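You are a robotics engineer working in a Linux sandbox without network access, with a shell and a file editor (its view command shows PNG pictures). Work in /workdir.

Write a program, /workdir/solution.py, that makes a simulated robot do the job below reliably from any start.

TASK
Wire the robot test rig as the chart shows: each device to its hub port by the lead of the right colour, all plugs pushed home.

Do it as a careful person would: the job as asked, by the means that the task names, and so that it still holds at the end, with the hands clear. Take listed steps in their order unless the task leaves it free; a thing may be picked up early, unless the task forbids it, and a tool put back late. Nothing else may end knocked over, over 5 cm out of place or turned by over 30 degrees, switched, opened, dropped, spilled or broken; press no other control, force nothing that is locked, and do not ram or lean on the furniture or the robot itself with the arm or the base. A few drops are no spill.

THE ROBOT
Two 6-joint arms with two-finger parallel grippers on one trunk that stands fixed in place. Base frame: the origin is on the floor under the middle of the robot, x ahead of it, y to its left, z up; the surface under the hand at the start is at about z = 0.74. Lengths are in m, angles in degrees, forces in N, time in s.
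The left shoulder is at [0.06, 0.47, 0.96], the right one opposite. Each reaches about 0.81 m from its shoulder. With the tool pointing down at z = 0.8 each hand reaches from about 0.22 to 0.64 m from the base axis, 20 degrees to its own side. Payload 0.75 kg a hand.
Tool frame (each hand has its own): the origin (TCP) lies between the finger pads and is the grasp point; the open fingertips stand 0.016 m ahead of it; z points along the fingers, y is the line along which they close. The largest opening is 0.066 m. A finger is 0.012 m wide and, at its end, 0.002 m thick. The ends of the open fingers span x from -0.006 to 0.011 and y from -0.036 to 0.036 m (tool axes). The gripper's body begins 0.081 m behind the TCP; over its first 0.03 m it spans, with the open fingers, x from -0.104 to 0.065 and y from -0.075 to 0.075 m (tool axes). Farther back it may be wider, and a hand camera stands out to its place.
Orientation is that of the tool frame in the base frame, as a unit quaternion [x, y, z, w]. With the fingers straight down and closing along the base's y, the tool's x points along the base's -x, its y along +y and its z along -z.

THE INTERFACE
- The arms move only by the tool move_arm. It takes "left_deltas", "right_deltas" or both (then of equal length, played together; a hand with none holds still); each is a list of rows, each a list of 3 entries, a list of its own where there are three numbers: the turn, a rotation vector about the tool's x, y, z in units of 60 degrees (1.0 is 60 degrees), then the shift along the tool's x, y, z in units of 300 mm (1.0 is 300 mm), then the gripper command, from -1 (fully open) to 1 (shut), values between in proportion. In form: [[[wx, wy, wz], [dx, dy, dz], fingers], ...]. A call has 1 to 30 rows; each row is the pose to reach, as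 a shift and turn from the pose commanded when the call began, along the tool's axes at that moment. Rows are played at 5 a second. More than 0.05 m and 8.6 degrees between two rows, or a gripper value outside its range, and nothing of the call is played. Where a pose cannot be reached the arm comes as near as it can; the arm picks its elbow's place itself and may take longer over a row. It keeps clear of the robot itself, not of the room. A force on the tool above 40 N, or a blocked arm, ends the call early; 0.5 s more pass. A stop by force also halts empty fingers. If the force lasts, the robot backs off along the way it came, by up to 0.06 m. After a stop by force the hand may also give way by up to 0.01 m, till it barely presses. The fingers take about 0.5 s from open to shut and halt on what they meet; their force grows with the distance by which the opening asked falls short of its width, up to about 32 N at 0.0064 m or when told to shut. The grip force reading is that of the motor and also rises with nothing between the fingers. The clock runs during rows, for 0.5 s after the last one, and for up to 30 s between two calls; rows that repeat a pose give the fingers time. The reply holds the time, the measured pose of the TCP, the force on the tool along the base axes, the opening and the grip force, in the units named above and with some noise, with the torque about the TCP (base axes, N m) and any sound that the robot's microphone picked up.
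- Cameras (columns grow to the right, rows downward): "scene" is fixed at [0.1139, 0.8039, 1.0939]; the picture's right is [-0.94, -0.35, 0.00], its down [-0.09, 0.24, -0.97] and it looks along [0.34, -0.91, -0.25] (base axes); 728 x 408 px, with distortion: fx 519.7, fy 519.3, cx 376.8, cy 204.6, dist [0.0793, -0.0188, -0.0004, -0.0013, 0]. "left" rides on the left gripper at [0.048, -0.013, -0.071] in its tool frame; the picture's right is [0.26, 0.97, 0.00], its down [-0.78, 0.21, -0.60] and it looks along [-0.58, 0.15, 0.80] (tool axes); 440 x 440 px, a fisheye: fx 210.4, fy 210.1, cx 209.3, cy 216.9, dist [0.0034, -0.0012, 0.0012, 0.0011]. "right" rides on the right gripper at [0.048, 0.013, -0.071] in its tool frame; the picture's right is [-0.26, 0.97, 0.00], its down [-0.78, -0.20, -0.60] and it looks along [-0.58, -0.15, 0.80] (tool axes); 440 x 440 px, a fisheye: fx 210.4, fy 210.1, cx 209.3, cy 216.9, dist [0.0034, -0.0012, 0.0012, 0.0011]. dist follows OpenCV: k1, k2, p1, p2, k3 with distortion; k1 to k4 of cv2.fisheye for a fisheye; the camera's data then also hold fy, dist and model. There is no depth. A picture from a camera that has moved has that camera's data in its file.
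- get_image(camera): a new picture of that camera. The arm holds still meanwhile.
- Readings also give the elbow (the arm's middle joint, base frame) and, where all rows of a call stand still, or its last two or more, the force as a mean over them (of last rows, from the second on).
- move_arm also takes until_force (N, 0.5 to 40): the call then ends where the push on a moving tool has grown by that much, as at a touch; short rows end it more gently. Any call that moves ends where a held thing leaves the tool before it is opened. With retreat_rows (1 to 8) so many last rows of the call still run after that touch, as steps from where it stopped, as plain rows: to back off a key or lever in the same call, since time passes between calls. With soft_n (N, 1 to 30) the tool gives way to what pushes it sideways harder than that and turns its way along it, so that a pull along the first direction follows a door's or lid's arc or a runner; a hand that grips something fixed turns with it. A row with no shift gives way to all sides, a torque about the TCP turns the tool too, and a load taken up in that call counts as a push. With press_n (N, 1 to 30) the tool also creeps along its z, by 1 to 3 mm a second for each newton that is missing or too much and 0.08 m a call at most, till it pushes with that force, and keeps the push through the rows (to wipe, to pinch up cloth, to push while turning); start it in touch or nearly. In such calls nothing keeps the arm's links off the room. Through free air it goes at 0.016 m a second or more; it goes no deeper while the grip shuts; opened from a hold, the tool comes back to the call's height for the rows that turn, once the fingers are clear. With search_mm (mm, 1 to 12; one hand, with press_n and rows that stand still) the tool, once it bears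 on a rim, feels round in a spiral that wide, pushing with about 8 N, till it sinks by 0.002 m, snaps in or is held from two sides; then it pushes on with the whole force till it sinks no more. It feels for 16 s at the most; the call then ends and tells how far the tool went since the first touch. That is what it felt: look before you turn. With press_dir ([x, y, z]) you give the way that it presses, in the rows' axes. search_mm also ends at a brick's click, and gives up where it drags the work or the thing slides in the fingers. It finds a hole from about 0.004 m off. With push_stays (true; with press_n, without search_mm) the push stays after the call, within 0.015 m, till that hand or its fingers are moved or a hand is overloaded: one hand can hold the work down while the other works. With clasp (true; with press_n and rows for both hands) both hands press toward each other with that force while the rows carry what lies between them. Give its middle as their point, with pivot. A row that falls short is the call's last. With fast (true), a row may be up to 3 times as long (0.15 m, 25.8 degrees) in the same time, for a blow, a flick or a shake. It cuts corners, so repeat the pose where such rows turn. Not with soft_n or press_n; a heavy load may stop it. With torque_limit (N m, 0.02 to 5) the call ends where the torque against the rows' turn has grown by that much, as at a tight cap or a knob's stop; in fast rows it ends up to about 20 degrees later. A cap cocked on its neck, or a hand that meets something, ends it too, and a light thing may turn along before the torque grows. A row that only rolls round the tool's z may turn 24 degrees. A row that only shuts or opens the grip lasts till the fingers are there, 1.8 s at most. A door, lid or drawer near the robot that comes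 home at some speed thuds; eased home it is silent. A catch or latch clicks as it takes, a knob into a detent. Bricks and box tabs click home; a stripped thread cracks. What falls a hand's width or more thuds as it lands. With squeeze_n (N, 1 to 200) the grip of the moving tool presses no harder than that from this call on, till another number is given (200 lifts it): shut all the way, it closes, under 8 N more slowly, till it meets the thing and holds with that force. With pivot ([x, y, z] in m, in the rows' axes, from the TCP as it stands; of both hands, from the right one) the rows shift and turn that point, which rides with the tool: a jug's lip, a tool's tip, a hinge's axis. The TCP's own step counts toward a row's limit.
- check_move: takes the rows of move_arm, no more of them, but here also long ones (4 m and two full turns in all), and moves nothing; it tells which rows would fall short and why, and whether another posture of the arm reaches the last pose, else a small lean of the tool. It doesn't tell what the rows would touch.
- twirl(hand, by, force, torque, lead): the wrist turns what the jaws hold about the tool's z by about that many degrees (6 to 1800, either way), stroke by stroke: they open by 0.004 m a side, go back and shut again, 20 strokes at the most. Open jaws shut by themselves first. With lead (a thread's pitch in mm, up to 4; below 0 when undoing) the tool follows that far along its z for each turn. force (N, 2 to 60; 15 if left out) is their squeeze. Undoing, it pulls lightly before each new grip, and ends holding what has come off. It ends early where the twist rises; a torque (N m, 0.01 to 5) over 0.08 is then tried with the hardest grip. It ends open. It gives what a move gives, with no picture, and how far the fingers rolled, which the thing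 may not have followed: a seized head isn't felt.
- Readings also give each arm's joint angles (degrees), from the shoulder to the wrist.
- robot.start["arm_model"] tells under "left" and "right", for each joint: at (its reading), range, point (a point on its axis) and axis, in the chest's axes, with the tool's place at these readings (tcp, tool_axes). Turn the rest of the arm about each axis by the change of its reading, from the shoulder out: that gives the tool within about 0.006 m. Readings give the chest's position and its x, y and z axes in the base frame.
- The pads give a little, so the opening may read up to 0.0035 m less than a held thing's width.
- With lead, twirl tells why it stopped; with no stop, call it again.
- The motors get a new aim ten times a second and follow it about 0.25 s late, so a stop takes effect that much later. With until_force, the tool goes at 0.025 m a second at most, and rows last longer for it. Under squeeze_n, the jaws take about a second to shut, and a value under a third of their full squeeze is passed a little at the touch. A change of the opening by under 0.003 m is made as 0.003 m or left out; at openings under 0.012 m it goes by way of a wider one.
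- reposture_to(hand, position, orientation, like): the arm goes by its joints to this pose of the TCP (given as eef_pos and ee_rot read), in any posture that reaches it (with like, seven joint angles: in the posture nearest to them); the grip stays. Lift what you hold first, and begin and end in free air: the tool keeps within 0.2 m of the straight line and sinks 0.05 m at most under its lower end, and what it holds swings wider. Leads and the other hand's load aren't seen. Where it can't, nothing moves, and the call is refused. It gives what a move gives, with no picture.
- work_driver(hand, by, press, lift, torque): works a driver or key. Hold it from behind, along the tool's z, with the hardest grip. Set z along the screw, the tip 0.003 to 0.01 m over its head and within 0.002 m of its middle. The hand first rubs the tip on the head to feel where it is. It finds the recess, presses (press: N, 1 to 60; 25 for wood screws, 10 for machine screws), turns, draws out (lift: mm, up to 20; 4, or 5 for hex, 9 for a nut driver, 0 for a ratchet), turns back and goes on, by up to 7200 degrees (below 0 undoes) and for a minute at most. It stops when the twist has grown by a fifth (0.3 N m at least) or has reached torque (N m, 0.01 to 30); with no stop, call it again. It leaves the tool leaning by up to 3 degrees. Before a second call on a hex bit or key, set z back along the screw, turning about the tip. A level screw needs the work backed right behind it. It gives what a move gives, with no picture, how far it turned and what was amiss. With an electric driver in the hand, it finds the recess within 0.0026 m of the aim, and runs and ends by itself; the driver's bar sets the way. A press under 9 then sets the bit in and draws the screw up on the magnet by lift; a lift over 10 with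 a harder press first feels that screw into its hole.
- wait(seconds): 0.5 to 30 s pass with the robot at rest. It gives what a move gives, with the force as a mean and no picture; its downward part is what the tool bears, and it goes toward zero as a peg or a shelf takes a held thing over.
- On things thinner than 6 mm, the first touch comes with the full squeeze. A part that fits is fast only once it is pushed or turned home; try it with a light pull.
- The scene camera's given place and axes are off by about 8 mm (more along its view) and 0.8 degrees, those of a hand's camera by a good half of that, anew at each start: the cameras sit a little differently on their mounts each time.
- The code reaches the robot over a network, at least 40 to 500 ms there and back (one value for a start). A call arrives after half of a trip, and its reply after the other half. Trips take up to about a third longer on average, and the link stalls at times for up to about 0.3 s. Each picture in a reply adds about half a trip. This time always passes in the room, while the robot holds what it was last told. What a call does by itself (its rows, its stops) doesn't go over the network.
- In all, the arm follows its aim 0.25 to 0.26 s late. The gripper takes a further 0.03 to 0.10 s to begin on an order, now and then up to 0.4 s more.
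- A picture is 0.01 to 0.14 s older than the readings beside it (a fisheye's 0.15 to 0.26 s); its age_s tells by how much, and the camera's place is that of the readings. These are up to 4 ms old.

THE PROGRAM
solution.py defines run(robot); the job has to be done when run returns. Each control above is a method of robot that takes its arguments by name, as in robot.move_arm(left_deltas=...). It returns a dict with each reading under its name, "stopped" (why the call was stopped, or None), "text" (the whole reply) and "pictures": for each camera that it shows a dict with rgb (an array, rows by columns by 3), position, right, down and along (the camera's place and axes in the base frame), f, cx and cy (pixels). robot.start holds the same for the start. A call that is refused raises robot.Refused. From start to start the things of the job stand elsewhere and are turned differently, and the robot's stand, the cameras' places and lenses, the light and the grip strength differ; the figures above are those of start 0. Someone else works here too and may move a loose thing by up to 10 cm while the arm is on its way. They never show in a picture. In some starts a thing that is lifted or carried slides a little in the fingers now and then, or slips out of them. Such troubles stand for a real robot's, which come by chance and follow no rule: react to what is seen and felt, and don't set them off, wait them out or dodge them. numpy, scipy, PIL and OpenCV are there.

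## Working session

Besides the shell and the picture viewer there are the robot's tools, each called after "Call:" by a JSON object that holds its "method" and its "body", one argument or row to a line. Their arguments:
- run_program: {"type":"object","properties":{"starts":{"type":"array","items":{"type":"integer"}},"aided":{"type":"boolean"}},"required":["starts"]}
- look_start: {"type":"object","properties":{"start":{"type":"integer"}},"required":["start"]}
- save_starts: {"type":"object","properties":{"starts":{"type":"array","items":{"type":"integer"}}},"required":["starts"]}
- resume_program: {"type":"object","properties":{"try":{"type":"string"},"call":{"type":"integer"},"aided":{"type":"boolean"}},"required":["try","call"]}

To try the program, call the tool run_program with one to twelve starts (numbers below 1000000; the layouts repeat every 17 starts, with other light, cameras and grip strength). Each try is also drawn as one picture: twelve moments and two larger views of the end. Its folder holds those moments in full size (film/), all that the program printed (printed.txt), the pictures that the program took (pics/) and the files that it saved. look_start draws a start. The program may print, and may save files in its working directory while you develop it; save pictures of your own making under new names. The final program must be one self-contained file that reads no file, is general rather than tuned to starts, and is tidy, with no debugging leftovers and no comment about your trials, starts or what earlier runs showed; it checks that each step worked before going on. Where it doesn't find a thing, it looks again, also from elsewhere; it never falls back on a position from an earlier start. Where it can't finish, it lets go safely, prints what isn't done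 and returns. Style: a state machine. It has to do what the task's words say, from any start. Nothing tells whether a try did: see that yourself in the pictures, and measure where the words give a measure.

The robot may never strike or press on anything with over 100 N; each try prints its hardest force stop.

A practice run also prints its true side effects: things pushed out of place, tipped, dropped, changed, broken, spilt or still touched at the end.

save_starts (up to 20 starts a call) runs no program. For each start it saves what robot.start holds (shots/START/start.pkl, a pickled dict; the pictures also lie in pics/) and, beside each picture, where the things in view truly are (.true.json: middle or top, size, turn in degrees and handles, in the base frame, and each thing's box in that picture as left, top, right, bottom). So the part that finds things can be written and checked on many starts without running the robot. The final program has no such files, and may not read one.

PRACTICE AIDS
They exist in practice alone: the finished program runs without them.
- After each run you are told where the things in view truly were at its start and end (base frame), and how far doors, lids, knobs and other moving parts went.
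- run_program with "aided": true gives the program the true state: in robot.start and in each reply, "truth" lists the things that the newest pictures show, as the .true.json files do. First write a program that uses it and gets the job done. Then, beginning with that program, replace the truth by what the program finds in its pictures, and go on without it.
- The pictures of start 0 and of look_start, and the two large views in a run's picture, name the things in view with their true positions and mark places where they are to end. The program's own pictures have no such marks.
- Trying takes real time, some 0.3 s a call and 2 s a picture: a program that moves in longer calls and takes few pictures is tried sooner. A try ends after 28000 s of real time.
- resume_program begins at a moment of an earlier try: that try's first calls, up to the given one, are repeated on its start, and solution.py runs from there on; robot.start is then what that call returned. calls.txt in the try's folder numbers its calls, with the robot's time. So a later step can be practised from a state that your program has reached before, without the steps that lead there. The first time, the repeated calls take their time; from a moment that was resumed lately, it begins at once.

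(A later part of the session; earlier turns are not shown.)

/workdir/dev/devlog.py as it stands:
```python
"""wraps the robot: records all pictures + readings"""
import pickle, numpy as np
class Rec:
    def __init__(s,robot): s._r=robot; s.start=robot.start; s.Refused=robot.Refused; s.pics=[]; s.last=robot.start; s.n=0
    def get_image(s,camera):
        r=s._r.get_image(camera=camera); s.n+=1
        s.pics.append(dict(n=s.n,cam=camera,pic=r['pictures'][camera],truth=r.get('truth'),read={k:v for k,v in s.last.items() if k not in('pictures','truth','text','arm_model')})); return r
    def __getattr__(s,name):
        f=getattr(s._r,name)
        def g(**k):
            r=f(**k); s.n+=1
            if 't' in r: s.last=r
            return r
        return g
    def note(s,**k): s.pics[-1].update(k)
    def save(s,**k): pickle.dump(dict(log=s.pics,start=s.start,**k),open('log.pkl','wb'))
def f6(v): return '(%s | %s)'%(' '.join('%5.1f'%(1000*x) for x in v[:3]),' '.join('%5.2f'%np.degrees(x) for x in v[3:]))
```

```bash
cd /workdir; ls dev dev/parts; wc -l dev/parts/*.py; cat solution.py; cat dev/devjob.py
```

```text
dev:
__pycache__
ba.py
ba0.pkl
ba1.pkl
ba2.py
build.sh
devjob.py
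devlog.py
err1.py
exp1.py
explib.py
face.py
fing.py
fing2.py
fing3.py
fr.py
geo.py
kin.py
lg.py
mont.py
parts
parts_v1
plugview.py
replay.py
rigs.pkl
show.py
sol.py
stiff.py
t_black.py
t_cal.py
t_col.py
t_fric.py
t_fric2.py
t_hand.py
t_plug.py
t_plug2.py
t_search.py
t_seat.py
t_stiff.py
v8.pkl

dev/parts:
a_geometry.py
b_rig.py
b_zplug.py
c_arm.py
d_job.py
  234 dev/parts/a_geometry.py
  152 dev/parts/b_rig.py
  238 dev/parts/b_zplug.py
  350 dev/parts/c_arm.py
  552 dev/parts/d_job.py
 1526 total
import sys; sys.path.insert(0,'/workdir/dev')
from devjob import *
VERBOSE[:]=[]
"""debug wrapper: logs states, moves and pictures"""
import sol, time, pickle, traceback
from sol import *
from devlog import *
np.set_printoptions(precision=1,suppress=True,linewidth=200)
MOVES=[]
_play=Arm.play
def play(s,commands,hold=0,**o):
    q0=s.angles; c0=s.command; r=_play(s,commands,hold,**o); J=JOB[0] if JOB else None
    MOVES.append(dict(side=s.side,state=J and J.state,q0=q0,q=s.angles,c0=c0,cmd=commands[-1],read=s.read,pose=s.pose,n=len(commands),hold=hold,force=s.force,torque=np.array(s.reply[s.side+'_torque']),way=s.way.copy(),lag=s.lag,width=s.width,call=J and J.robot.n,t=s.reply['t']))
    if r or s.reply.get('heard'): print('    !',J.robot.n,r and r[:70],s.reply.get('heard'),s.force)
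    if J and J.state in VERBOSE and J.held is not None and J.state in('enter','push'): print('      tip',J.tip()*1000,s.force,round(s.width*1000,1))
    return r
Arm.play=play
_move=Arm.move
def move(s,*T,**o):
    r=_move(s,*T,**o); MOVES[-1]['target']=T[-1]; e=(s.pose[:3,3]-T[-1][:3,3])*1000
    if np.linalg.norm(e)>10 or JOB[0].state in VERBOSE and JOB[0].state=='grasp': print('      off',e,np.degrees(s.angles).round())
    return r
Arm.move=move
JOB=[]; VERBOSE=['push']
class Dev(Job):
    state=''
    def run(s):
        JOB[:]=[s]; state=s.survey
        while state:
            s.state=state.__name__; n=s.robot.n; state=state()
            x=''
            if s.state=='choose' and s.target is not None: x='%s -> %s at %s %.0f'%(s.plug.colour,s.socket,s.target[:2,3]*1000,np.degrees(heading(s.target)))
            if s.state=='approach' and s.plan: x='%s pitch %.0f roll %.0f cost %.0f at %s %.0f'%(s.plan.arm.side,np.degrees(np.arcsin(s.plan.grip[0,2])),np.degrees(s.plan.roll),np.degrees(s.plan.cost),s.target[:2,3]*1000,np.degrees(heading(s.target)))
            if s.state=='enter': x=str(s.tip()*1000)
            if s.state=='survey': x=str(s.rig[:3,3]*1000)+str({c:len(v) for c,v in s.loose.items()})
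            print('%s [c%d-%d p%d] %s'%(s.state,n,s.robot.n,len(s.robot.pics)-1,x))
    def look(s,*a,**k):
        p=super().look(*a,**k); s.robot.note(pose=p.pose,hand=s.arm.hand,tag=s.state,rig=s.rig,width=s.arm.width,filled=set(s.filled),colour=s.plug and s.plug.colour,target=s.target,socket=s.socket,held=s.held,rigfit=p.rig and int(p.rig.agreeing.sum()))
        if not p.rig and s.state in('carry','enter','survey'): print('    no rig fit',len(s.robot.pics)-1)
        return p
    def check_hold(s,p,*a,**k):
        h=s.held; r=super().check_hold(p,*a,**k); s.robot.note(plug=s.arm.hand@s.held)
        print('    hold',r,f6(to_six(s.plan.grip@h)),'->',f6(to_six(s.plan.grip@s.held)),round(s.arm.width*1000,1)); return r
def run(robot,cls=Dev):
    robot=Rec(robot); t=time.time(); j=cls(robot)
    try: j.run()
    finally: print('filled',sorted(j.filled),'real %.0f s'%(time.time()-t)); robot.save(moves=MOVES)
```

```bash
cd /workdir/dev; cat parts/a_geometry.py parts/b_rig.py
```

```text
"""Wire the test rig as its chart shows, with the hand cameras guiding both arms.

Poses are 4x4 matrices, lengths metres. The rig frame has its origin on the table under the middle
of the hub's front face, x into the rig, y to the left and z up. A plug's frame has its origin in
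the middle of the plug's body and x towards its tip.
"""
import collections
import itertools
from dataclasses import dataclass

import cv2
import numpy as np
from scipy.spatial.transform import Rotation

MM = 1e-3
DEG = np.pi / 180
TABLE_Z = 0.74
SIDES = {"left": 1, "right": -1}


# ---------------------------------------------------------------------------------- geometry

def pose(position=(0, 0, 0), turn=(0, 0, 0)):
    """The pose with that position and rotation vector."""
    out = np.eye(4)
    out[:3, :3] = cv2.Rodrigues(np.asarray(turn, float))[0]
    out[:3, 3] = position
    return out


def from_six(six):
    return pose(six[:3], six[3:])


def to_six(frame):
    return np.r_[frame[:3, 3], Rotation.from_matrix(frame[:3, :3]).as_rotvec()]


def inv(frame):
    out = np.eye(4)
    out[:3, :3] = frame[:3, :3].T
    out[:3, 3] = -out[:3, :3] @ frame[:3, 3]
    return out


def apply(frame, points):
    return np.asarray(points, float) @ frame[:3, :3].T + frame[:3, 3]


def turn_about(point, turn):
    out = pose(turn=turn)
    out[:3, 3] = point - out[:3, :3] @ point
    return out


def shifted(frame, shift):
    return pose(shift) @ frame


def distance(first, second):
    return np.linalg.norm(first[:3, 3] - second[:3, 3])


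def heading(frame):
    return np.arctan2(frame[1, 0], frame[0, 0])


def wrap(angle):
    return (angle + np.pi) % (2 * np.pi) - np.pi


def unit(vectors):
    return vectors / (np.linalg.norm(vectors, axis=-1, keepdims=True) + 1e-12)


def ramp(value, zero, one):
    return np.clip((value - zero) / (one - zero), 0, 1)


def spread(shift, turn):
    """The covariance of a pose with these standard deviations."""
    return np.diag(np.r_[np.broadcast_to(shift, 3), np.broadcast_to(turn, 3)] ** 2)


def first_hit(boxes, origin, rays):
    """For each ray: the distance to the nearest box (low and high corner), its index and the face's axis."""
    with np.errstate(divide="ignore", invalid="ignore"):
        low, high = (boxes[:, None, :3] - origin) / rays, (boxes[:, None, 3:] - origin) / rays
    enter = np.minimum(low, high)
    near, far = enter.max(-1), np.maximum(low, high).min(-1)
    near = np.where((near < far) & (near > 0), near, np.inf)
    box, ray = near.argmin(0), np.arange(len(rays))
    return near[box, ray], box, enter[box, ray].argmax(-1)


# ---------------------------------------------------------------------------------- pictures

TABLE_RGB = np.array([150.0, 178.0, 148.0])


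def tint(rgb):
    """Colours in a space where hue counts fully and brightness less."""
    log = np.log(np.asarray(rgb, np.float32) + 12)
    return log - 0.6 * log.mean(-1, keepdims=True)


def sample(image, pixels, mode=cv2.INTER_LINEAR):
    """The image's values at an array of (column, row) places."""
    shape = pixels.shape[:-1] + image.shape[2:]
    if pixels.size == 0:
        return np.zeros(shape, image.dtype)
    flat = pixels.reshape(-1, 2).astype(np.float32)
    grid = np.pad(flat, ((0, -len(flat) % 512), (0, 0))).reshape(-1, 512, 2)
    return cv2.remap(image, grid, None, mode).reshape(grid.size // 2, -1)[:len(flat)].reshape(shape)


class Picture:
    """A colour-balanced picture with its lens and the camera pose that the robot read."""

    def __init__(self, data):
        self.focal = np.array([data["f"], data.get("fy", data["f"])])
        self.centre = np.array([data["cx"], data["cy"]])
        self.dist = np.r_[data.get("dist", []), np.zeros(5)]
        self.fisheye = data.get("model") == "fisheye"
        axes = np.array([data["right"], data["down"], data["along"]]).T
        self.read = pose(data["position"], Rotation.from_matrix(axes).as_rotvec())
        self.pose = self.read
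        self.rgb = self.balanced(np.asarray(data["rgb"], np.float32))
        self.smooth = cv2.blur(self.rgb, (3, 3))
        self.clear = np.full(self.rgb.shape[:2], 2, np.uint8)

    @staticmethod
    def balanced(rgb):
        """Scales the channels so that the table, the commonest pale green, gets its usual colour."""
        colours = cv2.blur(rgb, (3, 3))[::3, ::3].reshape(-1, 3)
        colours = colours[colours[:, 1] > 70]
        hue = np.log((colours[:, [0, 2]] + 1) / (colours[:, 1:2] + 1))
        likely = (hue.mean(1) < -0.09) & (hue.min(1) > -0.5) & (hue[:, 0] < -0.03)
        if likely.sum() < 100:
            return rgb
        table = colours[likely & (np.linalg.norm(hue - np.median(hue[likely], axis=0), axis=1) < 0.08)]
        if len(table) < 50:
            return rgb
        table = table[table[:, 1] >= np.percentile(table[:, 1], 40)]
        return (rgb * TABLE_RGB / np.median(table, axis=0)).astype(np.float32)

    def pixels(self, points):
        """Where points in the camera's frame show."""
        k = self.dist
        if self.fisheye:
            radius = np.hypot(points[..., 0], points[..., 1]) + 1e-12
            angle = np.arctan2(radius, points[..., 2])
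            flat = points[..., :2] * (angle * np.polyval([k[3], k[2], k[1], k[0], 1], angle ** 2) / radius)[..., None]
        else:
            flat = np.clip(points[..., :2] / np.maximum(points[..., 2:], 1e-3), -1.2, 1.2)
            flat = flat * np.polyval([k[4], k[1], k[0], 1], (flat ** 2).sum(-1, keepdims=True))
        return flat * self.focal + self.centre

    def rays(self, pixels):
        """The fisheye's lines of sight through these pixels, in its frame."""
        flat, k = (pixels - self.centre) / self.focal, self.dist
        angle = bent = np.linalg.norm(flat, axis=-1, keepdims=True) + 1e-12
        for _ in range(3):
            angle = bent / np.polyval([k[3], k[2], k[1], k[0], 1], angle ** 2)
        return np.concatenate([flat * np.sin(angle) / bent, np.cos(angle)], axis=-1)

    def project(self, points, frame):
        """Where points show whose frame stands at `frame` as seen from the camera."""
        return self.pixels(apply(frame, points))

    def shows(self, pixels, margin=True):
        """Whether pixels are in view: well clear of the hand, or without margin just clear of it."""
        return sample(self.clear, pixels, cv2.INTER_NEAREST) > int(margin)

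    def overlooks(self, places):
        """Whether the camera looks down on places on the table steeply enough to judge them."""
        offsets = self.pose[:3, 3] - places
        return np.linalg.norm(offsets, axis=-1) < 1.6 * offsets[..., 2] + 0.04

    def normals(self, points, along, frame):
        """The pixels of points on edges, and the edges' normals in the picture."""
        pixels = self.project(points, frame)
        return pixels, unit(self.project(points + 1e-4 * along, frame) - pixels)[:, ::-1] * [1, -1]

    def find_edges(self, pixels, normals, reach, rate):
        """Seeks a step along each normal. `rate` tells how well the colours before and after it fit.

        Returns the places found and whether there was one.
        """
        offsets = np.arange(-reach - 2.5, reach + 2.51, 0.5)
        lines = pixels[:, None] + offsets[:, None] * normals[:, None]
        aside = normals[:, None, ::-1] * [1, -1]
        profile = sum(sample(self.rgb, lines + step * aside) for step in (-1, 0, 1)) / 3
        slope = np.linalg.norm(profile[:, 7:-3] - profile[:, 3:-7], axis=-1)
        peak = np.zeros(slope.shape, bool)
        peak[:, 1:-1] = (slope[:, 1:-1] >= slope[:, :-2]) & (slope[:, 1:-1] > slope[:, 2:]) & (slope[:, 1:-1] > 7)
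        offsets = offsets[5:-5]
        score = peak * rate(profile[:, :-10], profile[:, 10:]) * np.minimum(slope / 30, 1)
        score = score * np.exp(-0.5 * (offsets / reach) ** 2)
        row, best = np.arange(len(pixels)), np.clip(score.argmax(1), 1, len(offsets) - 2)
        before, top, after = (slope[row, best + step] for step in (-1, 0, 1))
        offset = offsets[best] + 0.25 * (before - after) / np.minimum(before - 2 * top + after, -1e-6)
        return pixels + offset[:, None] * normals, score[row, best] > 0.025


class Fit:
    """The pose of a model as seen from a camera, fitted to the picture from a guess of known covariance.

    `measure(frame, reach)` gives model points, the pixels and normals found for them, and a group
    number for each: the points of one group share a bias, so together they count little more than one.
    """

    def __init__(self, picture, guess, covariance, measure, reaches):
        prior, self.frame = np.linalg.inv(covariance), guess
        for reach in reaches:
            self.points, self.pixels, normals, self.groups = measure(self.frame, reach)
            _, group, size = np.unique(self.groups, return_inverse=True, return_counts=True)
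            trust = 1 / (0.3 ** 2 + 0.15 ** 2 * size[group])

            def misses(frame):
                return ((picture.project(self.points, frame) - self.pixels) * normals).sum(1)

            for scale in (reach / 2, reach / 3, reach / 4, reach / 4):
                miss = misses(self.frame)
                slopes = np.stack([(misses(self.frame @ from_six(step)) - miss) / 1e-6
                                   for step in 1e-6 * np.eye(6)], axis=1)
                weighed = slopes.T * trust / (1 + (miss / scale) ** 2) ** 2
                self.information = weighed @ slopes
                pull = weighed @ miss + prior @ to_six(inv(guess) @ self.frame)
                self.frame = self.frame @ from_six(-np.linalg.solve(self.information + prior, pull))
            self.misses = misses(self.frame)
        self.pull = weighed @ self.misses
        self.agreeing = np.abs(self.misses) < 0.8
        self.covariance = np.linalg.inv(self.information + prior)


# ---------------------------------------------------------------------------------- the rig

SOCKET_Z = 38 * MM
DEVICE_Y = np.array([335, 255, 175, -175, -255, -335]) * MM
PORT_Y = np.array([100, 60, 20, -20, -60, -100]) * MM
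SOCKET_Y = np.r_[DEVICE_Y, PORT_Y]
SOCKET_RADIUS = np.array([3, 3, 2, 2, 3, 3] * 2) * MM


class RigModel:
    """The board, the hub and the six devices as coloured boxes, with what stands on top of them."""

    BOXES = np.array([[0, -385 * MM, 0.3 * MM, 81 * MM, 385 * MM, 12.2 * MM],
                      [0, -124 * MM, 12.2 * MM, 62 * MM, 124 * MM, 70 * MM]]
                     + [[0, y - 31 * MM, 12.2 * MM, 62 * MM, y + 31 * MM, 64 * MM] for y in DEVICE_Y])
    COLOURS = np.array([(185, 135, 90), (105, 103, 112), (70, 170, 90), (150, 147, 160), (75, 130, 230),
                        (245, 215, 70), (150, 147, 160), (130, 80, 190)], float)
    SHADES = np.array([(0.45, 0.5, 0.4), (0.42, 0.42, 0.4), (1, 1, 1)])
    TOPPINGS = np.array([[dx * MM, y - dy * MM, 64 * MM, (62 - dx) * MM, y + dy * MM, (64 + height) * MM]
                         for y, (dx, dy, height) in zip(DEVICE_Y, [(3, 28, 18), (14, 17, 45), (12, 25, 26),
                                                                   (14, 17, 25), (14, 17, 45), (16, 21, 28)])])
    TABLE, UNKNOWN = 3 * len(BOXES), -1

    def __init__(self):
        self.palette = tint(np.vstack([(self.COLOURS[:, None] * self.SHADES).reshape(-1, 3), TABLE_RGB, TABLE_RGB]))
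        points, along, groups = [], [], []
        for group, (box, axis, corner) in enumerate(itertools.product(self.BOXES, range(3), range(4))):
            first, second = (axis + 1) % 3, (axis + 2) % 3
            for place in np.arange(box[axis] + 2.5 * MM, box[axis + 3] - 2 * MM, 3 * MM):
                point = np.zeros(3)
                point[[axis, first, second]] = place, box[first + 3 * (corner % 2)], box[second + 3 * (corner // 2)]
                points.append(point)
                along.append(np.eye(3)[axis])
                groups.append(group * 100 + int((place - box[axis]) / 0.07))
        self.points, self.along, self.groups = np.array(points), np.array(along), np.array(groups)

    def surfaces(self, picture, frame, pixels):
        """Which surface each pixel should show, and how far away a box is met."""
        camera = inv(frame)
        rays = picture.rays(pixels) @ camera[:3, :3].T
        length, box, axis = first_hit(np.vstack([self.BOXES, self.TOPPINGS]), camera[:3, 3], rays)
        ground = camera[:3, 3] + rays * (camera[2, 3] / np.maximum(-rays[:, 2:], 1e-6))
        table = (ground[:, 0] < 0.09) | ((np.abs(ground[:, 1]) > 0.21) & (ground[:, 0] < 0.25))
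        return np.where(np.isinf(length), np.where(table, self.TABLE, self.UNKNOWN),
                        np.where(box < len(self.BOXES), 3 * box + axis, self.UNKNOWN)), length

    def search(self, pictures):
        """The place on the table where the rig's colours best match the pictures."""
        points, colours = [], []
        for index, box in enumerate(self.BOXES[1:], 1):
            for y in np.arange(box[1] + 8 * MM, box[4], 15 * MM):
                points += [(0, y, 24 * MM), (0, y, 44 * MM), (8 * MM, y, box[5]), (-15 * MM, y, 0)]
                colours += [3 * index, 3 * index, 3 * index + 2, self.TABLE]
        points, colours = np.array(points), self.palette[colours]
        shifts = np.array(list(itertools.product(np.arange(0.38, 0.72, 0.008), np.arange(-0.24, 0.24, 0.008), [TABLE_Z])))
        tints = [tint(cv2.GaussianBlur(picture.rgb, (0, 0), 2)) for picture in pictures]
        best = (0, None)
        for yaw in np.arange(-15, 16, 3) * DEG:
            world = apply(pose(turn=(0, 0, yaw)), points) + shifts[:, None]
            score = sum(np.exp(-((sample(image, picture.project(world, inv(picture.pose))) - colours) ** 2).sum(-1) / 0.1)
                        for picture, image in zip(pictures, tints)).mean(1)
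            best = max(best, (score.max(), pose(shifts[score.argmax()], (0, 0, yaw))), key=lambda found: found[0])
        return best[1]

    def turn_onto(self, picture, frame):
        """Turns the camera till the rig's colours fall where the picture has them."""
        rows, columns = picture.clear.shape
        grid = np.stack(np.meshgrid(np.arange(0.0, columns, 5), np.arange(0.0, rows, 5)), axis=-1)
        surface = self.surfaces(picture, frame, grid.reshape(-1, 2))[0].reshape(grid.shape[:2])
        on_rig = (surface != self.UNKNOWN) & (surface != self.TABLE)
        used = (cv2.dilate(on_rig.astype(np.uint8), np.ones((7, 7))) > 0) & (surface != self.UNKNOWN)
        rays, colours = picture.rays(grid[used]), self.palette[surface[used]]
        image = tint(cv2.GaussianBlur(picture.rgb, (0, 0), 1.5))

        def match(turn):
            pixels = picture.project(rays, pose(turn=turn))
            alike = np.exp(-((sample(image, pixels) - colours) ** 2).sum(-1) / 0.06)
            return np.where(picture.shows(pixels), alike, 0.3).sum()

        best = np.zeros(3)
        for step, count in ((2.4 * DEG, 5), (0.8 * DEG, 3)):
            turns = best + step * np.array(list(itertools.product(range(-count, count + 1), repeat=3)))
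            best = max(turns, key=match)
        return pose(turn=best) @ frame

    def edges(self, picture, frame, reach):
        """The visible edges between surfaces of different colour, and where the picture has them."""
        used = np.flatnonzero(picture.shows(picture.project(self.points, frame)))
        pixels, normals = picture.normals(self.points[used], self.along[used], frame)
        (before, gap_before), (after, gap_after), (well_before, _), (well_after, _) = (
            self.surfaces(picture, frame, pixels + offset * normals) for offset in (-0.05, 0.05, -3.5, 3.5))
        length = np.linalg.norm(apply(frame, self.points[used]), axis=1)
        good = ((before == well_before) & (after == well_after) & (before != self.UNKNOWN) & (after != self.UNKNOWN)
                & (np.minimum(np.abs(gap_before - length), np.abs(gap_after - length)) < MM)
                & (np.linalg.norm(self.palette[after] - self.palette[before], axis=1) > 0.15))
        used, pixels, normals = used[good], pixels[good], normals[good]
        expect_before, expect_after = self.palette[before[good], None], self.palette[after[good], None]

        def rate(rgb_before, rgb_after):
            seen_before, seen_after = tint(rgb_before), tint(rgb_after)
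            step = seen_after - seen_before
            agree = (step * unit(expect_after - expect_before)).sum(-1) / (np.linalg.norm(step, axis=-1) + 0.03)
            off = np.linalg.norm(seen_before - expect_before, axis=-1) + np.linalg.norm(seen_after - expect_after, axis=-1)
            return (agree > 0.5) * agree * np.exp(-off / 0.6)

        found, seen = picture.find_edges(pixels, normals, reach, rate)
        return self.points[used][seen], found[seen], normals[seen], self.groups[used][seen]

    @staticmethod
    def hole(picture, frame, socket, reach):
        """The pixel of an empty socket's middle, or None where it doesn't show clearly."""
        middle, step = np.array([0, SOCKET_Y[socket], SOCKET_Z]), 0.2 * MM
        eye = inv(frame)[:3, 3] - middle
        grain = np.linalg.norm(eye) / picture.focal[0]
        if grain > 0.9 * MM or -eye[0] < 0.3 * np.linalg.norm(eye):
            return None
        half, slack = int((SOCKET_RADIUS[socket] + 1.6 * MM) / step), int(reach * grain / step) + 2
        across = np.arange(-half - slack, half + slack + 1) * step
        pixels = picture.project(middle + np.stack(np.meshgrid([0], across, across, indexing="ij"), -1)[0], frame)
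        if picture.shows(pixels[slack:-slack, slack:-slack]).mean() < 0.97:
            return None
        radius = np.hypot(*np.meshgrid(across[slack:-slack], across[slack:-slack])) - SOCKET_RADIUS[socket]
        template = np.select([radius < 0, radius < 0.9 * MM], [0.0, 1.0], 0.55 if socket >= len(DEVICE_Y) else 0.9)
        template = cv2.GaussianBlur(template.astype(np.float32), (0, 0), grain / step)
        grey = np.log(sample(picture.rgb, pixels, cv2.INTER_CUBIC).max(-1).clip(0) + 20)
        match = cv2.matchTemplate(grey, template, cv2.TM_CCOEFF_NORMED)
        row, column = np.unravel_index(match.argmax(), match.shape)
        if match.max() < 0.6 or min(row, column) == 0 or max(row, column) == 2 * slack:
            return None
        return pixels[row + half, column + half]

    def locate(self, picture, guess, covariance, empty):
        """Fits the rig's pose, as seen from the camera, to its edges and to the `empty` sockets, or gives None."""
        def measure(frame, reach):
            found = [self.edges(picture, frame, reach)]
            for socket in empty if reach <= 3 else ():
                pixel = self.hole(picture, frame, socket, reach + 1)
                if pixel is not None:
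                    found.append(([[0, SOCKET_Y[socket], SOCKET_Z]] * 16, [pixel] * 16, np.tile(np.eye(2), (8, 1)),
                                  -1 - 4 * socket - np.arange(16) % 4))
            return [np.concatenate(column) for column in zip(*found)]

        def agreeing(fit):
            return fit.agreeing.sum() * (fit.agreeing.sum() > max(30, 0.85 * len(fit.agreeing)))

        fits = [Fit(picture, guess, covariance, measure, (8, 5, 3, 2))]
        if np.trace(covariance[3:, 3:]) > (1.2 * DEG) ** 2 or not agreeing(fits[0]):
            fits.append(Fit(picture, self.turn_onto(picture, guess), covariance, measure, (12, 9, 7, 5, 3, 2)))
        best = max(fits, key=agreeing)
        return best if agreeing(best) else None
```

```bash
cd /workdir/dev; cat parts/b_zplug.py
```

```text
# ---------------------------------------------------------------------------------- the plugs

HUES = {"red": (2, 16), "orange": (30.5, 12.5), "yellow": (60, 17), "blue": (216, 22)}
COLOURS = (*HUES, "white", "black")


def saturation(rgb):
    return np.ptp(rgb, axis=-1) / (rgb.max(-1) + 15)


def share(colour, rgb):
    """How surely each of the colours seen is that of this lead, from 0 to 1."""
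    red, green, blue = np.moveaxis(rgb, -1, 0)
    if colour in HUES:
        middle, half = HUES[colour]
        off = np.abs(wrap(np.arctan2(3 ** 0.5 * (green - blue), 2 * red - green - blue) - middle * DEG)) / DEG
        return ramp(off, half + 3, half - 3) * ramp(saturation(rgb), 0.17, 0.28)
    grey = ramp((green - (red + blue) / 2) / (green + 15), 0.125, 0.06) * ramp(saturation(rgb), 0.27, 0.17)
    return grey * (ramp(rgb.max(-1), 42, 62) if colour == "white" else ramp(rgb.max(-1), 145, 110))


def cluttered(picture, pixels, colours=COLOURS):
    """Whether these pixels show a lead of one of the colours."""
    rgb = sample(picture.smooth, pixels)
    return picture.shows(pixels) & (np.max([share(colour, rgb) for colour in colours], axis=0) > 0.6)


class PlugModel:
    """The plug of one lead: a rounded box with a strain relief behind and a metal tip in front."""

    HALF, ROUND, TAIL = np.array([13, 7, 7]) * MM, 2 * MM, 25 * MM
    PINS = ("white", "orange")
    LYING = spread((4 * MM, 4 * MM, 0.5 * MM), (1.5 * DEG, 1.5 * DEG, 10 * DEG))
    HELD = spread((2 * MM, 0.3 * MM, 0.5 * MM), (0.3 * DEG, 0.7 * DEG, 0.4 * DEG))
    SEATED = spread((3 * MM, 0.7 * MM, 0.3 * MM), (8 * DEG, 1 * DEG, 2 * DEG))
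    NEARBY = np.array([pose((x * MM, y * MM, 0), (0, 0, yaw * DEG))
                       for x in range(-8, 9, 2) for y in range(-4, 5, 2) for yaw in range(-15, 16, 6)])

    def __init__(self, colour):
        self.colour = colour
        self.length, self.radius = (14 * MM, 1.75 * MM) if colour in self.PINS else (10 * MM, 2.75 * MM)
        self.tip = np.array([self.HALF[0] + self.length, 0, 0])
        inner, rods = self.HALF - self.ROUND, []
        for axis, first, second in itertools.product(range(3), (-1, 1), (-1, 1)):
            ends = inner * np.roll([[-1, first, second], [1, first, second]], axis, axis=1)
            rods.append((ends, (self.ROUND, self.ROUND), 11 if axis == 0 else 8, False))
        rods.append((np.outer([-14 * MM, MM - self.TAIL], [1, 0, 0]), (3.9 * MM, 2.8 * MM), 6, False))
        rods.append((np.outer([14 * MM, self.tip[0] - MM], [1, 0, 0]), (self.radius, self.radius), 7, True))
        rows = [(point, unit(ends[1] - ends[0]), sign * radius, metal, 2 * rod + (sign > 0))
                for rod, (ends, radii, count, metal) in enumerate(rods) for sign in (-1, 1)
                for point, radius in zip(np.linspace(*ends, count), np.linspace(*radii, count))]
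        self.spine, self.along, self.offset, self.metal, self.groups = (np.array(column) for column in zip(*rows))

    def shown_at(self, picture, points):
        """How surely the picture has this lead's colour at points in the camera's frame."""
        pixels = picture.pixels(points)
        return share(self.colour, sample(picture.rgb, pixels)) * picture.shows(pixels)

    def stands_out(self, inside, outside):
        """How surely colours just inside the outline are the plug's. Black mirrors the table, so darkness counts too."""
        own = share(self.colour, inside)
        if self.colour != "black":
            return own
        return np.maximum(own, ramp(inside[..., 1] / (outside[..., 1] + 1), 0.75, 0.55) * ramp(saturation(inside), 0.35, 0.25))

    def gap(self, points):
        """How far points lie outside the plug."""
        body = np.linalg.norm(np.maximum(np.abs(points) - self.HALF + self.ROUND, 0), axis=-1) - self.ROUND
        x = points[..., 0]
        radius = np.where(x > 0, self.radius, np.interp(x, (-self.TAIL, -self.HALF[0]), (2.7 * MM, 4 * MM)))
        core = np.maximum(np.hypot(points[..., 1], points[..., 2]) - radius, np.maximum(x - self.tip[0], -self.TAIL - x))
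        return np.minimum(body, core)

    def passes(self, frame, points):
        """By how much the camera's lines of sight through these points of the plug's frame miss the plug."""
        rays = unit(points - inv(frame)[:3, 3])
        return self.gap(points[..., None, :] + np.arange(-30, 31, 1.5)[:, None] * MM * rays[..., None, :]).min(-1)

    def outline(self, frame):
        """The points of the silhouette as seen from the camera, the way out from each, and their numbers."""
        outward = unit(np.cross(self.along, self.spine - inv(frame)[:3, 3])) * np.sign(self.offset)[:, None]
        points = self.spine + outward * np.abs(self.offset)[:, None]
        free = np.flatnonzero(self.passes(frame, points + 0.3 * MM * outward) > 0)
        return points[free], outward[free], free

    def edges(self, picture, frame, reach):
        """The silhouette's points and where the picture has them."""
        points, outward, used = self.outline(frame)
        pixels, normals = picture.normals(points, self.along[used], frame)
        normals = normals * np.sign(((picture.project(points + MM * outward, frame) - pixels) * normals).sum(1))[:, None]
        metal = self.metal[used, None]

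        def rate(inside, outside):
            if self.colour == "black":
                coloured = self.stands_out(inside, outside) * ramp(outside[..., 1] - inside[..., 1], 5, 30)
            else:
                coloured = np.maximum(share(self.colour, inside) - share(self.colour, outside), 0)
            return np.where(metal, 0.3 * ramp(np.ptp(inside, axis=-1), 45, 25), coloured)

        found, seen = picture.find_edges(pixels, normals, reach, rate)
        seen &= picture.shows(found, margin=False) & (~metal[:, 0] | (reach <= 2))
        return points[seen], found[seen], normals[seen], self.groups[used][seen]

    def probes(self, frame):
        """Points that should show the plug's colour; then their neighbours outside and the tip, which should not."""
        points, outward, used = self.outline(frame)
        metal = self.metal[used]
        return (points - 1.5 * MM * outward)[~metal], np.vstack([(points + 2 * MM * outward)[~metal], points[metal]])

    def compare(self, picture, inside, outside):
        """At probes in the camera's frame: how much of the plug shows, how well its colour fills it, how much spills."""
        pixels = picture.pixels(inside)
        shown = picture.shows(pixels)
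        own = self.stands_out(sample(picture.rgb, pixels), sample(picture.rgb, picture.pixels(outside[..., :shown.shape[-1], :])))
        return shown.mean(-1), (own * shown).sum(-1) / np.maximum(shown.sum(-1), 10), self.shown_at(picture, outside).mean(-1)

    def best_of(self, picture, frame):
        """The pose near this one at which the picture looks most like a plug, and how much (1 at best)."""
        frames = frame @ self.NEARBY
        probes = (points @ frames[:, :3, :3].swapaxes(1, 2) + frames[:, None, :3, 3] for points in self.probes(frame))
        shown, filled, spilt = self.compare(picture, *probes)
        scores = (filled - spilt) * np.sqrt(shown)
        return frames[scores.argmax()], scores.max()

    def fit(self, picture, guess, covariance, reaches=(4, 3, 2)):
        """Fits the plug's pose as seen from the camera. Returns the fit, or None where no such plug shows."""
        fit = Fit(picture, guess, covariance, lambda frame, reach: self.edges(picture, frame, reach), reaches)
        fit.shown, filled, spilt = self.compare(picture, *(apply(fit.frame, points) for points in self.probes(fit.frame)))
        fit.likeness = filled - spilt
        fit.outlined = fit.agreeing.sum() / max(picture.shows(picture.project(self.outline(fit.frame)[0], fit.frame)).sum(), 1)
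        return fit if fit.agreeing.sum() >= 10 and filled > 0.55 else None

    def missing(self, picture, frame):
        """Whether the picture shows the place of a plug at that pose well, and no such plug there."""
        shown = picture.shows(picture.project(self.probes(frame)[0], frame)).all()
        return shown and np.linalg.norm(frame[:3, 3]) < 0.28 and self.best_of(picture, frame)[1] < 0.3

    def trace(self, picture, frame, steps):
        """Poses along the cord as far as it shows, 8 mm apart, each with its x towards the plug."""
        turns = np.arange(-36, 37, 4) * DEG
        ahead = np.stack([apply(pose(turn=(0, 0, turn)), np.outer([-5, -9, -13, -17], [MM, 0, 0])) for turn in turns])
        frames = [frame @ pose((-self.TAIL, 0, -3 * MM))]
        while len(frames) <= steps:
            scores = self.shown_at(picture, apply(frames[-1], ahead)).mean(1)
            if scores.max() < 0.2:
                break
            turn = np.average(turns, weights=scores ** 4 * (np.abs(turns - turns[scores.argmax()]) < 15 * DEG))
            frames.append(frames[-1] @ pose(turn=(0, 0, turn)) @ pose((-8 * MM, 0, 0)))
        return frames[1:]

    def covered(self, picture, frame):
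        """Whether another lead's cord lies across the plug."""
        along = np.arange(-self.TAIL, self.tip[0], MM)
        points = np.stack([along, 0 * along, np.where(np.abs(along) < self.HALF[0], self.HALF[2], 2 * MM)], axis=1)
        pixels = picture.project(points, frame)
        strange = cluttered(picture, pixels, [colour for colour in HUES if colour != self.colour])
        if self.colour in HUES:
            strange |= cluttered(picture, pixels, ("white", "black")) & (along < self.HALF[0] - 2 * MM)
        return (strange[1:] & strange[:-1]).any()

    def room(self, picture, frame, hold):
        """How far the table is bare to the left and to the right of a hold on the lead, up to 20 mm."""
        across = np.arange(5, 21) * MM
        points = np.stack(np.meshgrid(np.arange(-6, 7, 3) * MM, np.outer([1, -1], across), [0]), axis=-1).reshape(2, len(across), -1, 3)
        points = apply(inv(frame) @ hold, points) * [1, 1, 0] - [0, 0, 3 * MM]
        taken = (cluttered(picture, picture.project(points, frame)) & (self.passes(frame, points) > 2 * MM)).any(-1)
        return np.where(taken, across, across[-1]).min(1)

    def blobs(self, picture, rig):
        """The middles of the patches of this colour on the table that are too thick for a cord."""
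        grain = 1.5 * MM
        ahead, aside = np.arange(0.19, 0.75, grain), np.arange(-0.3, 0.3, grain) + picture.pose[1, 3]
        ground = np.stack(np.meshgrid(ahead, aside, [rig[2, 3] + self.HALF[2]], indexing="ij"), axis=-1)[:, :, 0]
        local = apply(inv(rig), ground)
        free = ((local[..., 0] < 0) | (np.abs(local[..., 1]) > 0.39)) & (np.abs(ground[..., 1]) < 0.61) & picture.overlooks(ground)
        pixels, own = picture.project(ground[free], inv(picture.pose)), np.zeros(free.shape, np.uint8)
        own[free] = picture.shows(pixels) & (share(self.colour, sample(picture.smooth, pixels)) > 0.5)
        depth = cv2.distanceTransform(cv2.morphologyEx(own, cv2.MORPH_CLOSE, np.ones((4, 4))), cv2.DIST_L2, 5) * grain
        smooth = cv2.GaussianBlur(depth, (0, 0), 2)
        thick = (depth > (5 * MM if self.colour in HUES else 4 * MM)) & (depth < 17 * MM)
        peaks = thick & (smooth == cv2.dilate(smooth, np.ones((9, 9))))
        return ground[peaks][np.argsort(-smooth[peaks])[:8]]

    def on_bare_table(self, picture, frame):
        """Whether there is mostly table round the plug, and a grey one is as much lighter or darker as it should be."""
        around = picture.project(self.probes(frame)[1] * [1.1, 1.3, 1], frame)
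        top, table = sample(picture.rgb, picture.project(self.HALF * [0, 0, 1], frame)), sample(picture.rgb, around)
        light = top.mean() > 0.85 * np.percentile(table.mean(-1), 75)
        return cluttered(picture, around).mean() < 0.5 and (self.colour in HUES or light == (self.colour == "white"))

    def on_table(self, picture, rig):
        """The fits of all such plugs that the picture shows lying before the rig, each with its `pose` in the room."""
        found = []
        for middle in self.blobs(picture, rig):
            trials = [self.best_of(picture, inv(picture.pose) @ pose(middle, (0, 0, yaw))) for yaw in np.arange(0, 360, 30) * DEG]
            best = int(np.argmax([score for _, score in trials]))
            fits = [self.fit(picture, trials[turn % 12][0], self.LYING) for turn in (best, best + 6)]
            scores = [fit.likeness + fit.outlined + 0.15 * len(self.trace(picture, fit.frame, 3)) if fit else 0.8 for fit in fits]
            fit = fits[int(np.argmax(scores))]
            if fit and fit.shown > 0.7 and fit.likeness + fit.outlined > 1.05 and self.on_bare_table(picture, fit.frame):
                fit.pose = picture.pose @ fit.frame
                fit.quality = fit.likeness * fit.outlined * fit.shown * min(np.ptp(scores), 0.4) / np.linalg.norm(fit.frame[:3, 3])
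                found.append(fit)
        return distinct(sorted(found, key=lambda fit: -fit.quality), 12 * MM)


def distinct(sightings, gap):
    """The sightings without those that lie within the gap of an earlier one."""
    kept = []
    for sighting in sightings:
        if all(distance(sighting.pose, other.pose) > gap for other in kept):
            kept.append(sighting)
    return kept


class TableMap:
    """Where on the table something lies, as the hand cameras last saw it."""

    GRAIN, CORNER = 2 * MM, np.array([0.2, -0.62])

    def __init__(self):
        cells = np.stack(np.meshgrid(np.arange(210), np.arange(620), indexing="ij"), axis=-1)
        self.places = np.dstack([self.CORNER + self.GRAIN * cells, np.full(cells.shape[:2], TABLE_Z + 3 * MM)])
        self.taken = np.zeros(cells.shape[:2], bool)

    def update(self, picture):
        near = picture.overlooks(self.places)
        pixels = picture.project(self.places[near], inv(picture.pose))
        self.taken[near] = np.where(picture.shows(pixels), cluttered(picture, pixels), self.taken[near])

    def clearance(self, points):
        """How far points are from the nearest thing on the table."""
        taken = cv2.morphologyEx(self.taken.astype(np.uint8), cv2.MORPH_OPEN, np.ones((1, 2)))
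        taken |= cv2.morphologyEx(self.taken.astype(np.uint8), cv2.MORPH_OPEN, np.ones((2, 1)))
        gaps = cv2.distanceTransform(1 - taken, cv2.DIST_L2, 5) * self.GRAIN
        return sample(gaps, (points[..., 1::-1] - self.CORNER[::-1]) / self.GRAIN)
```

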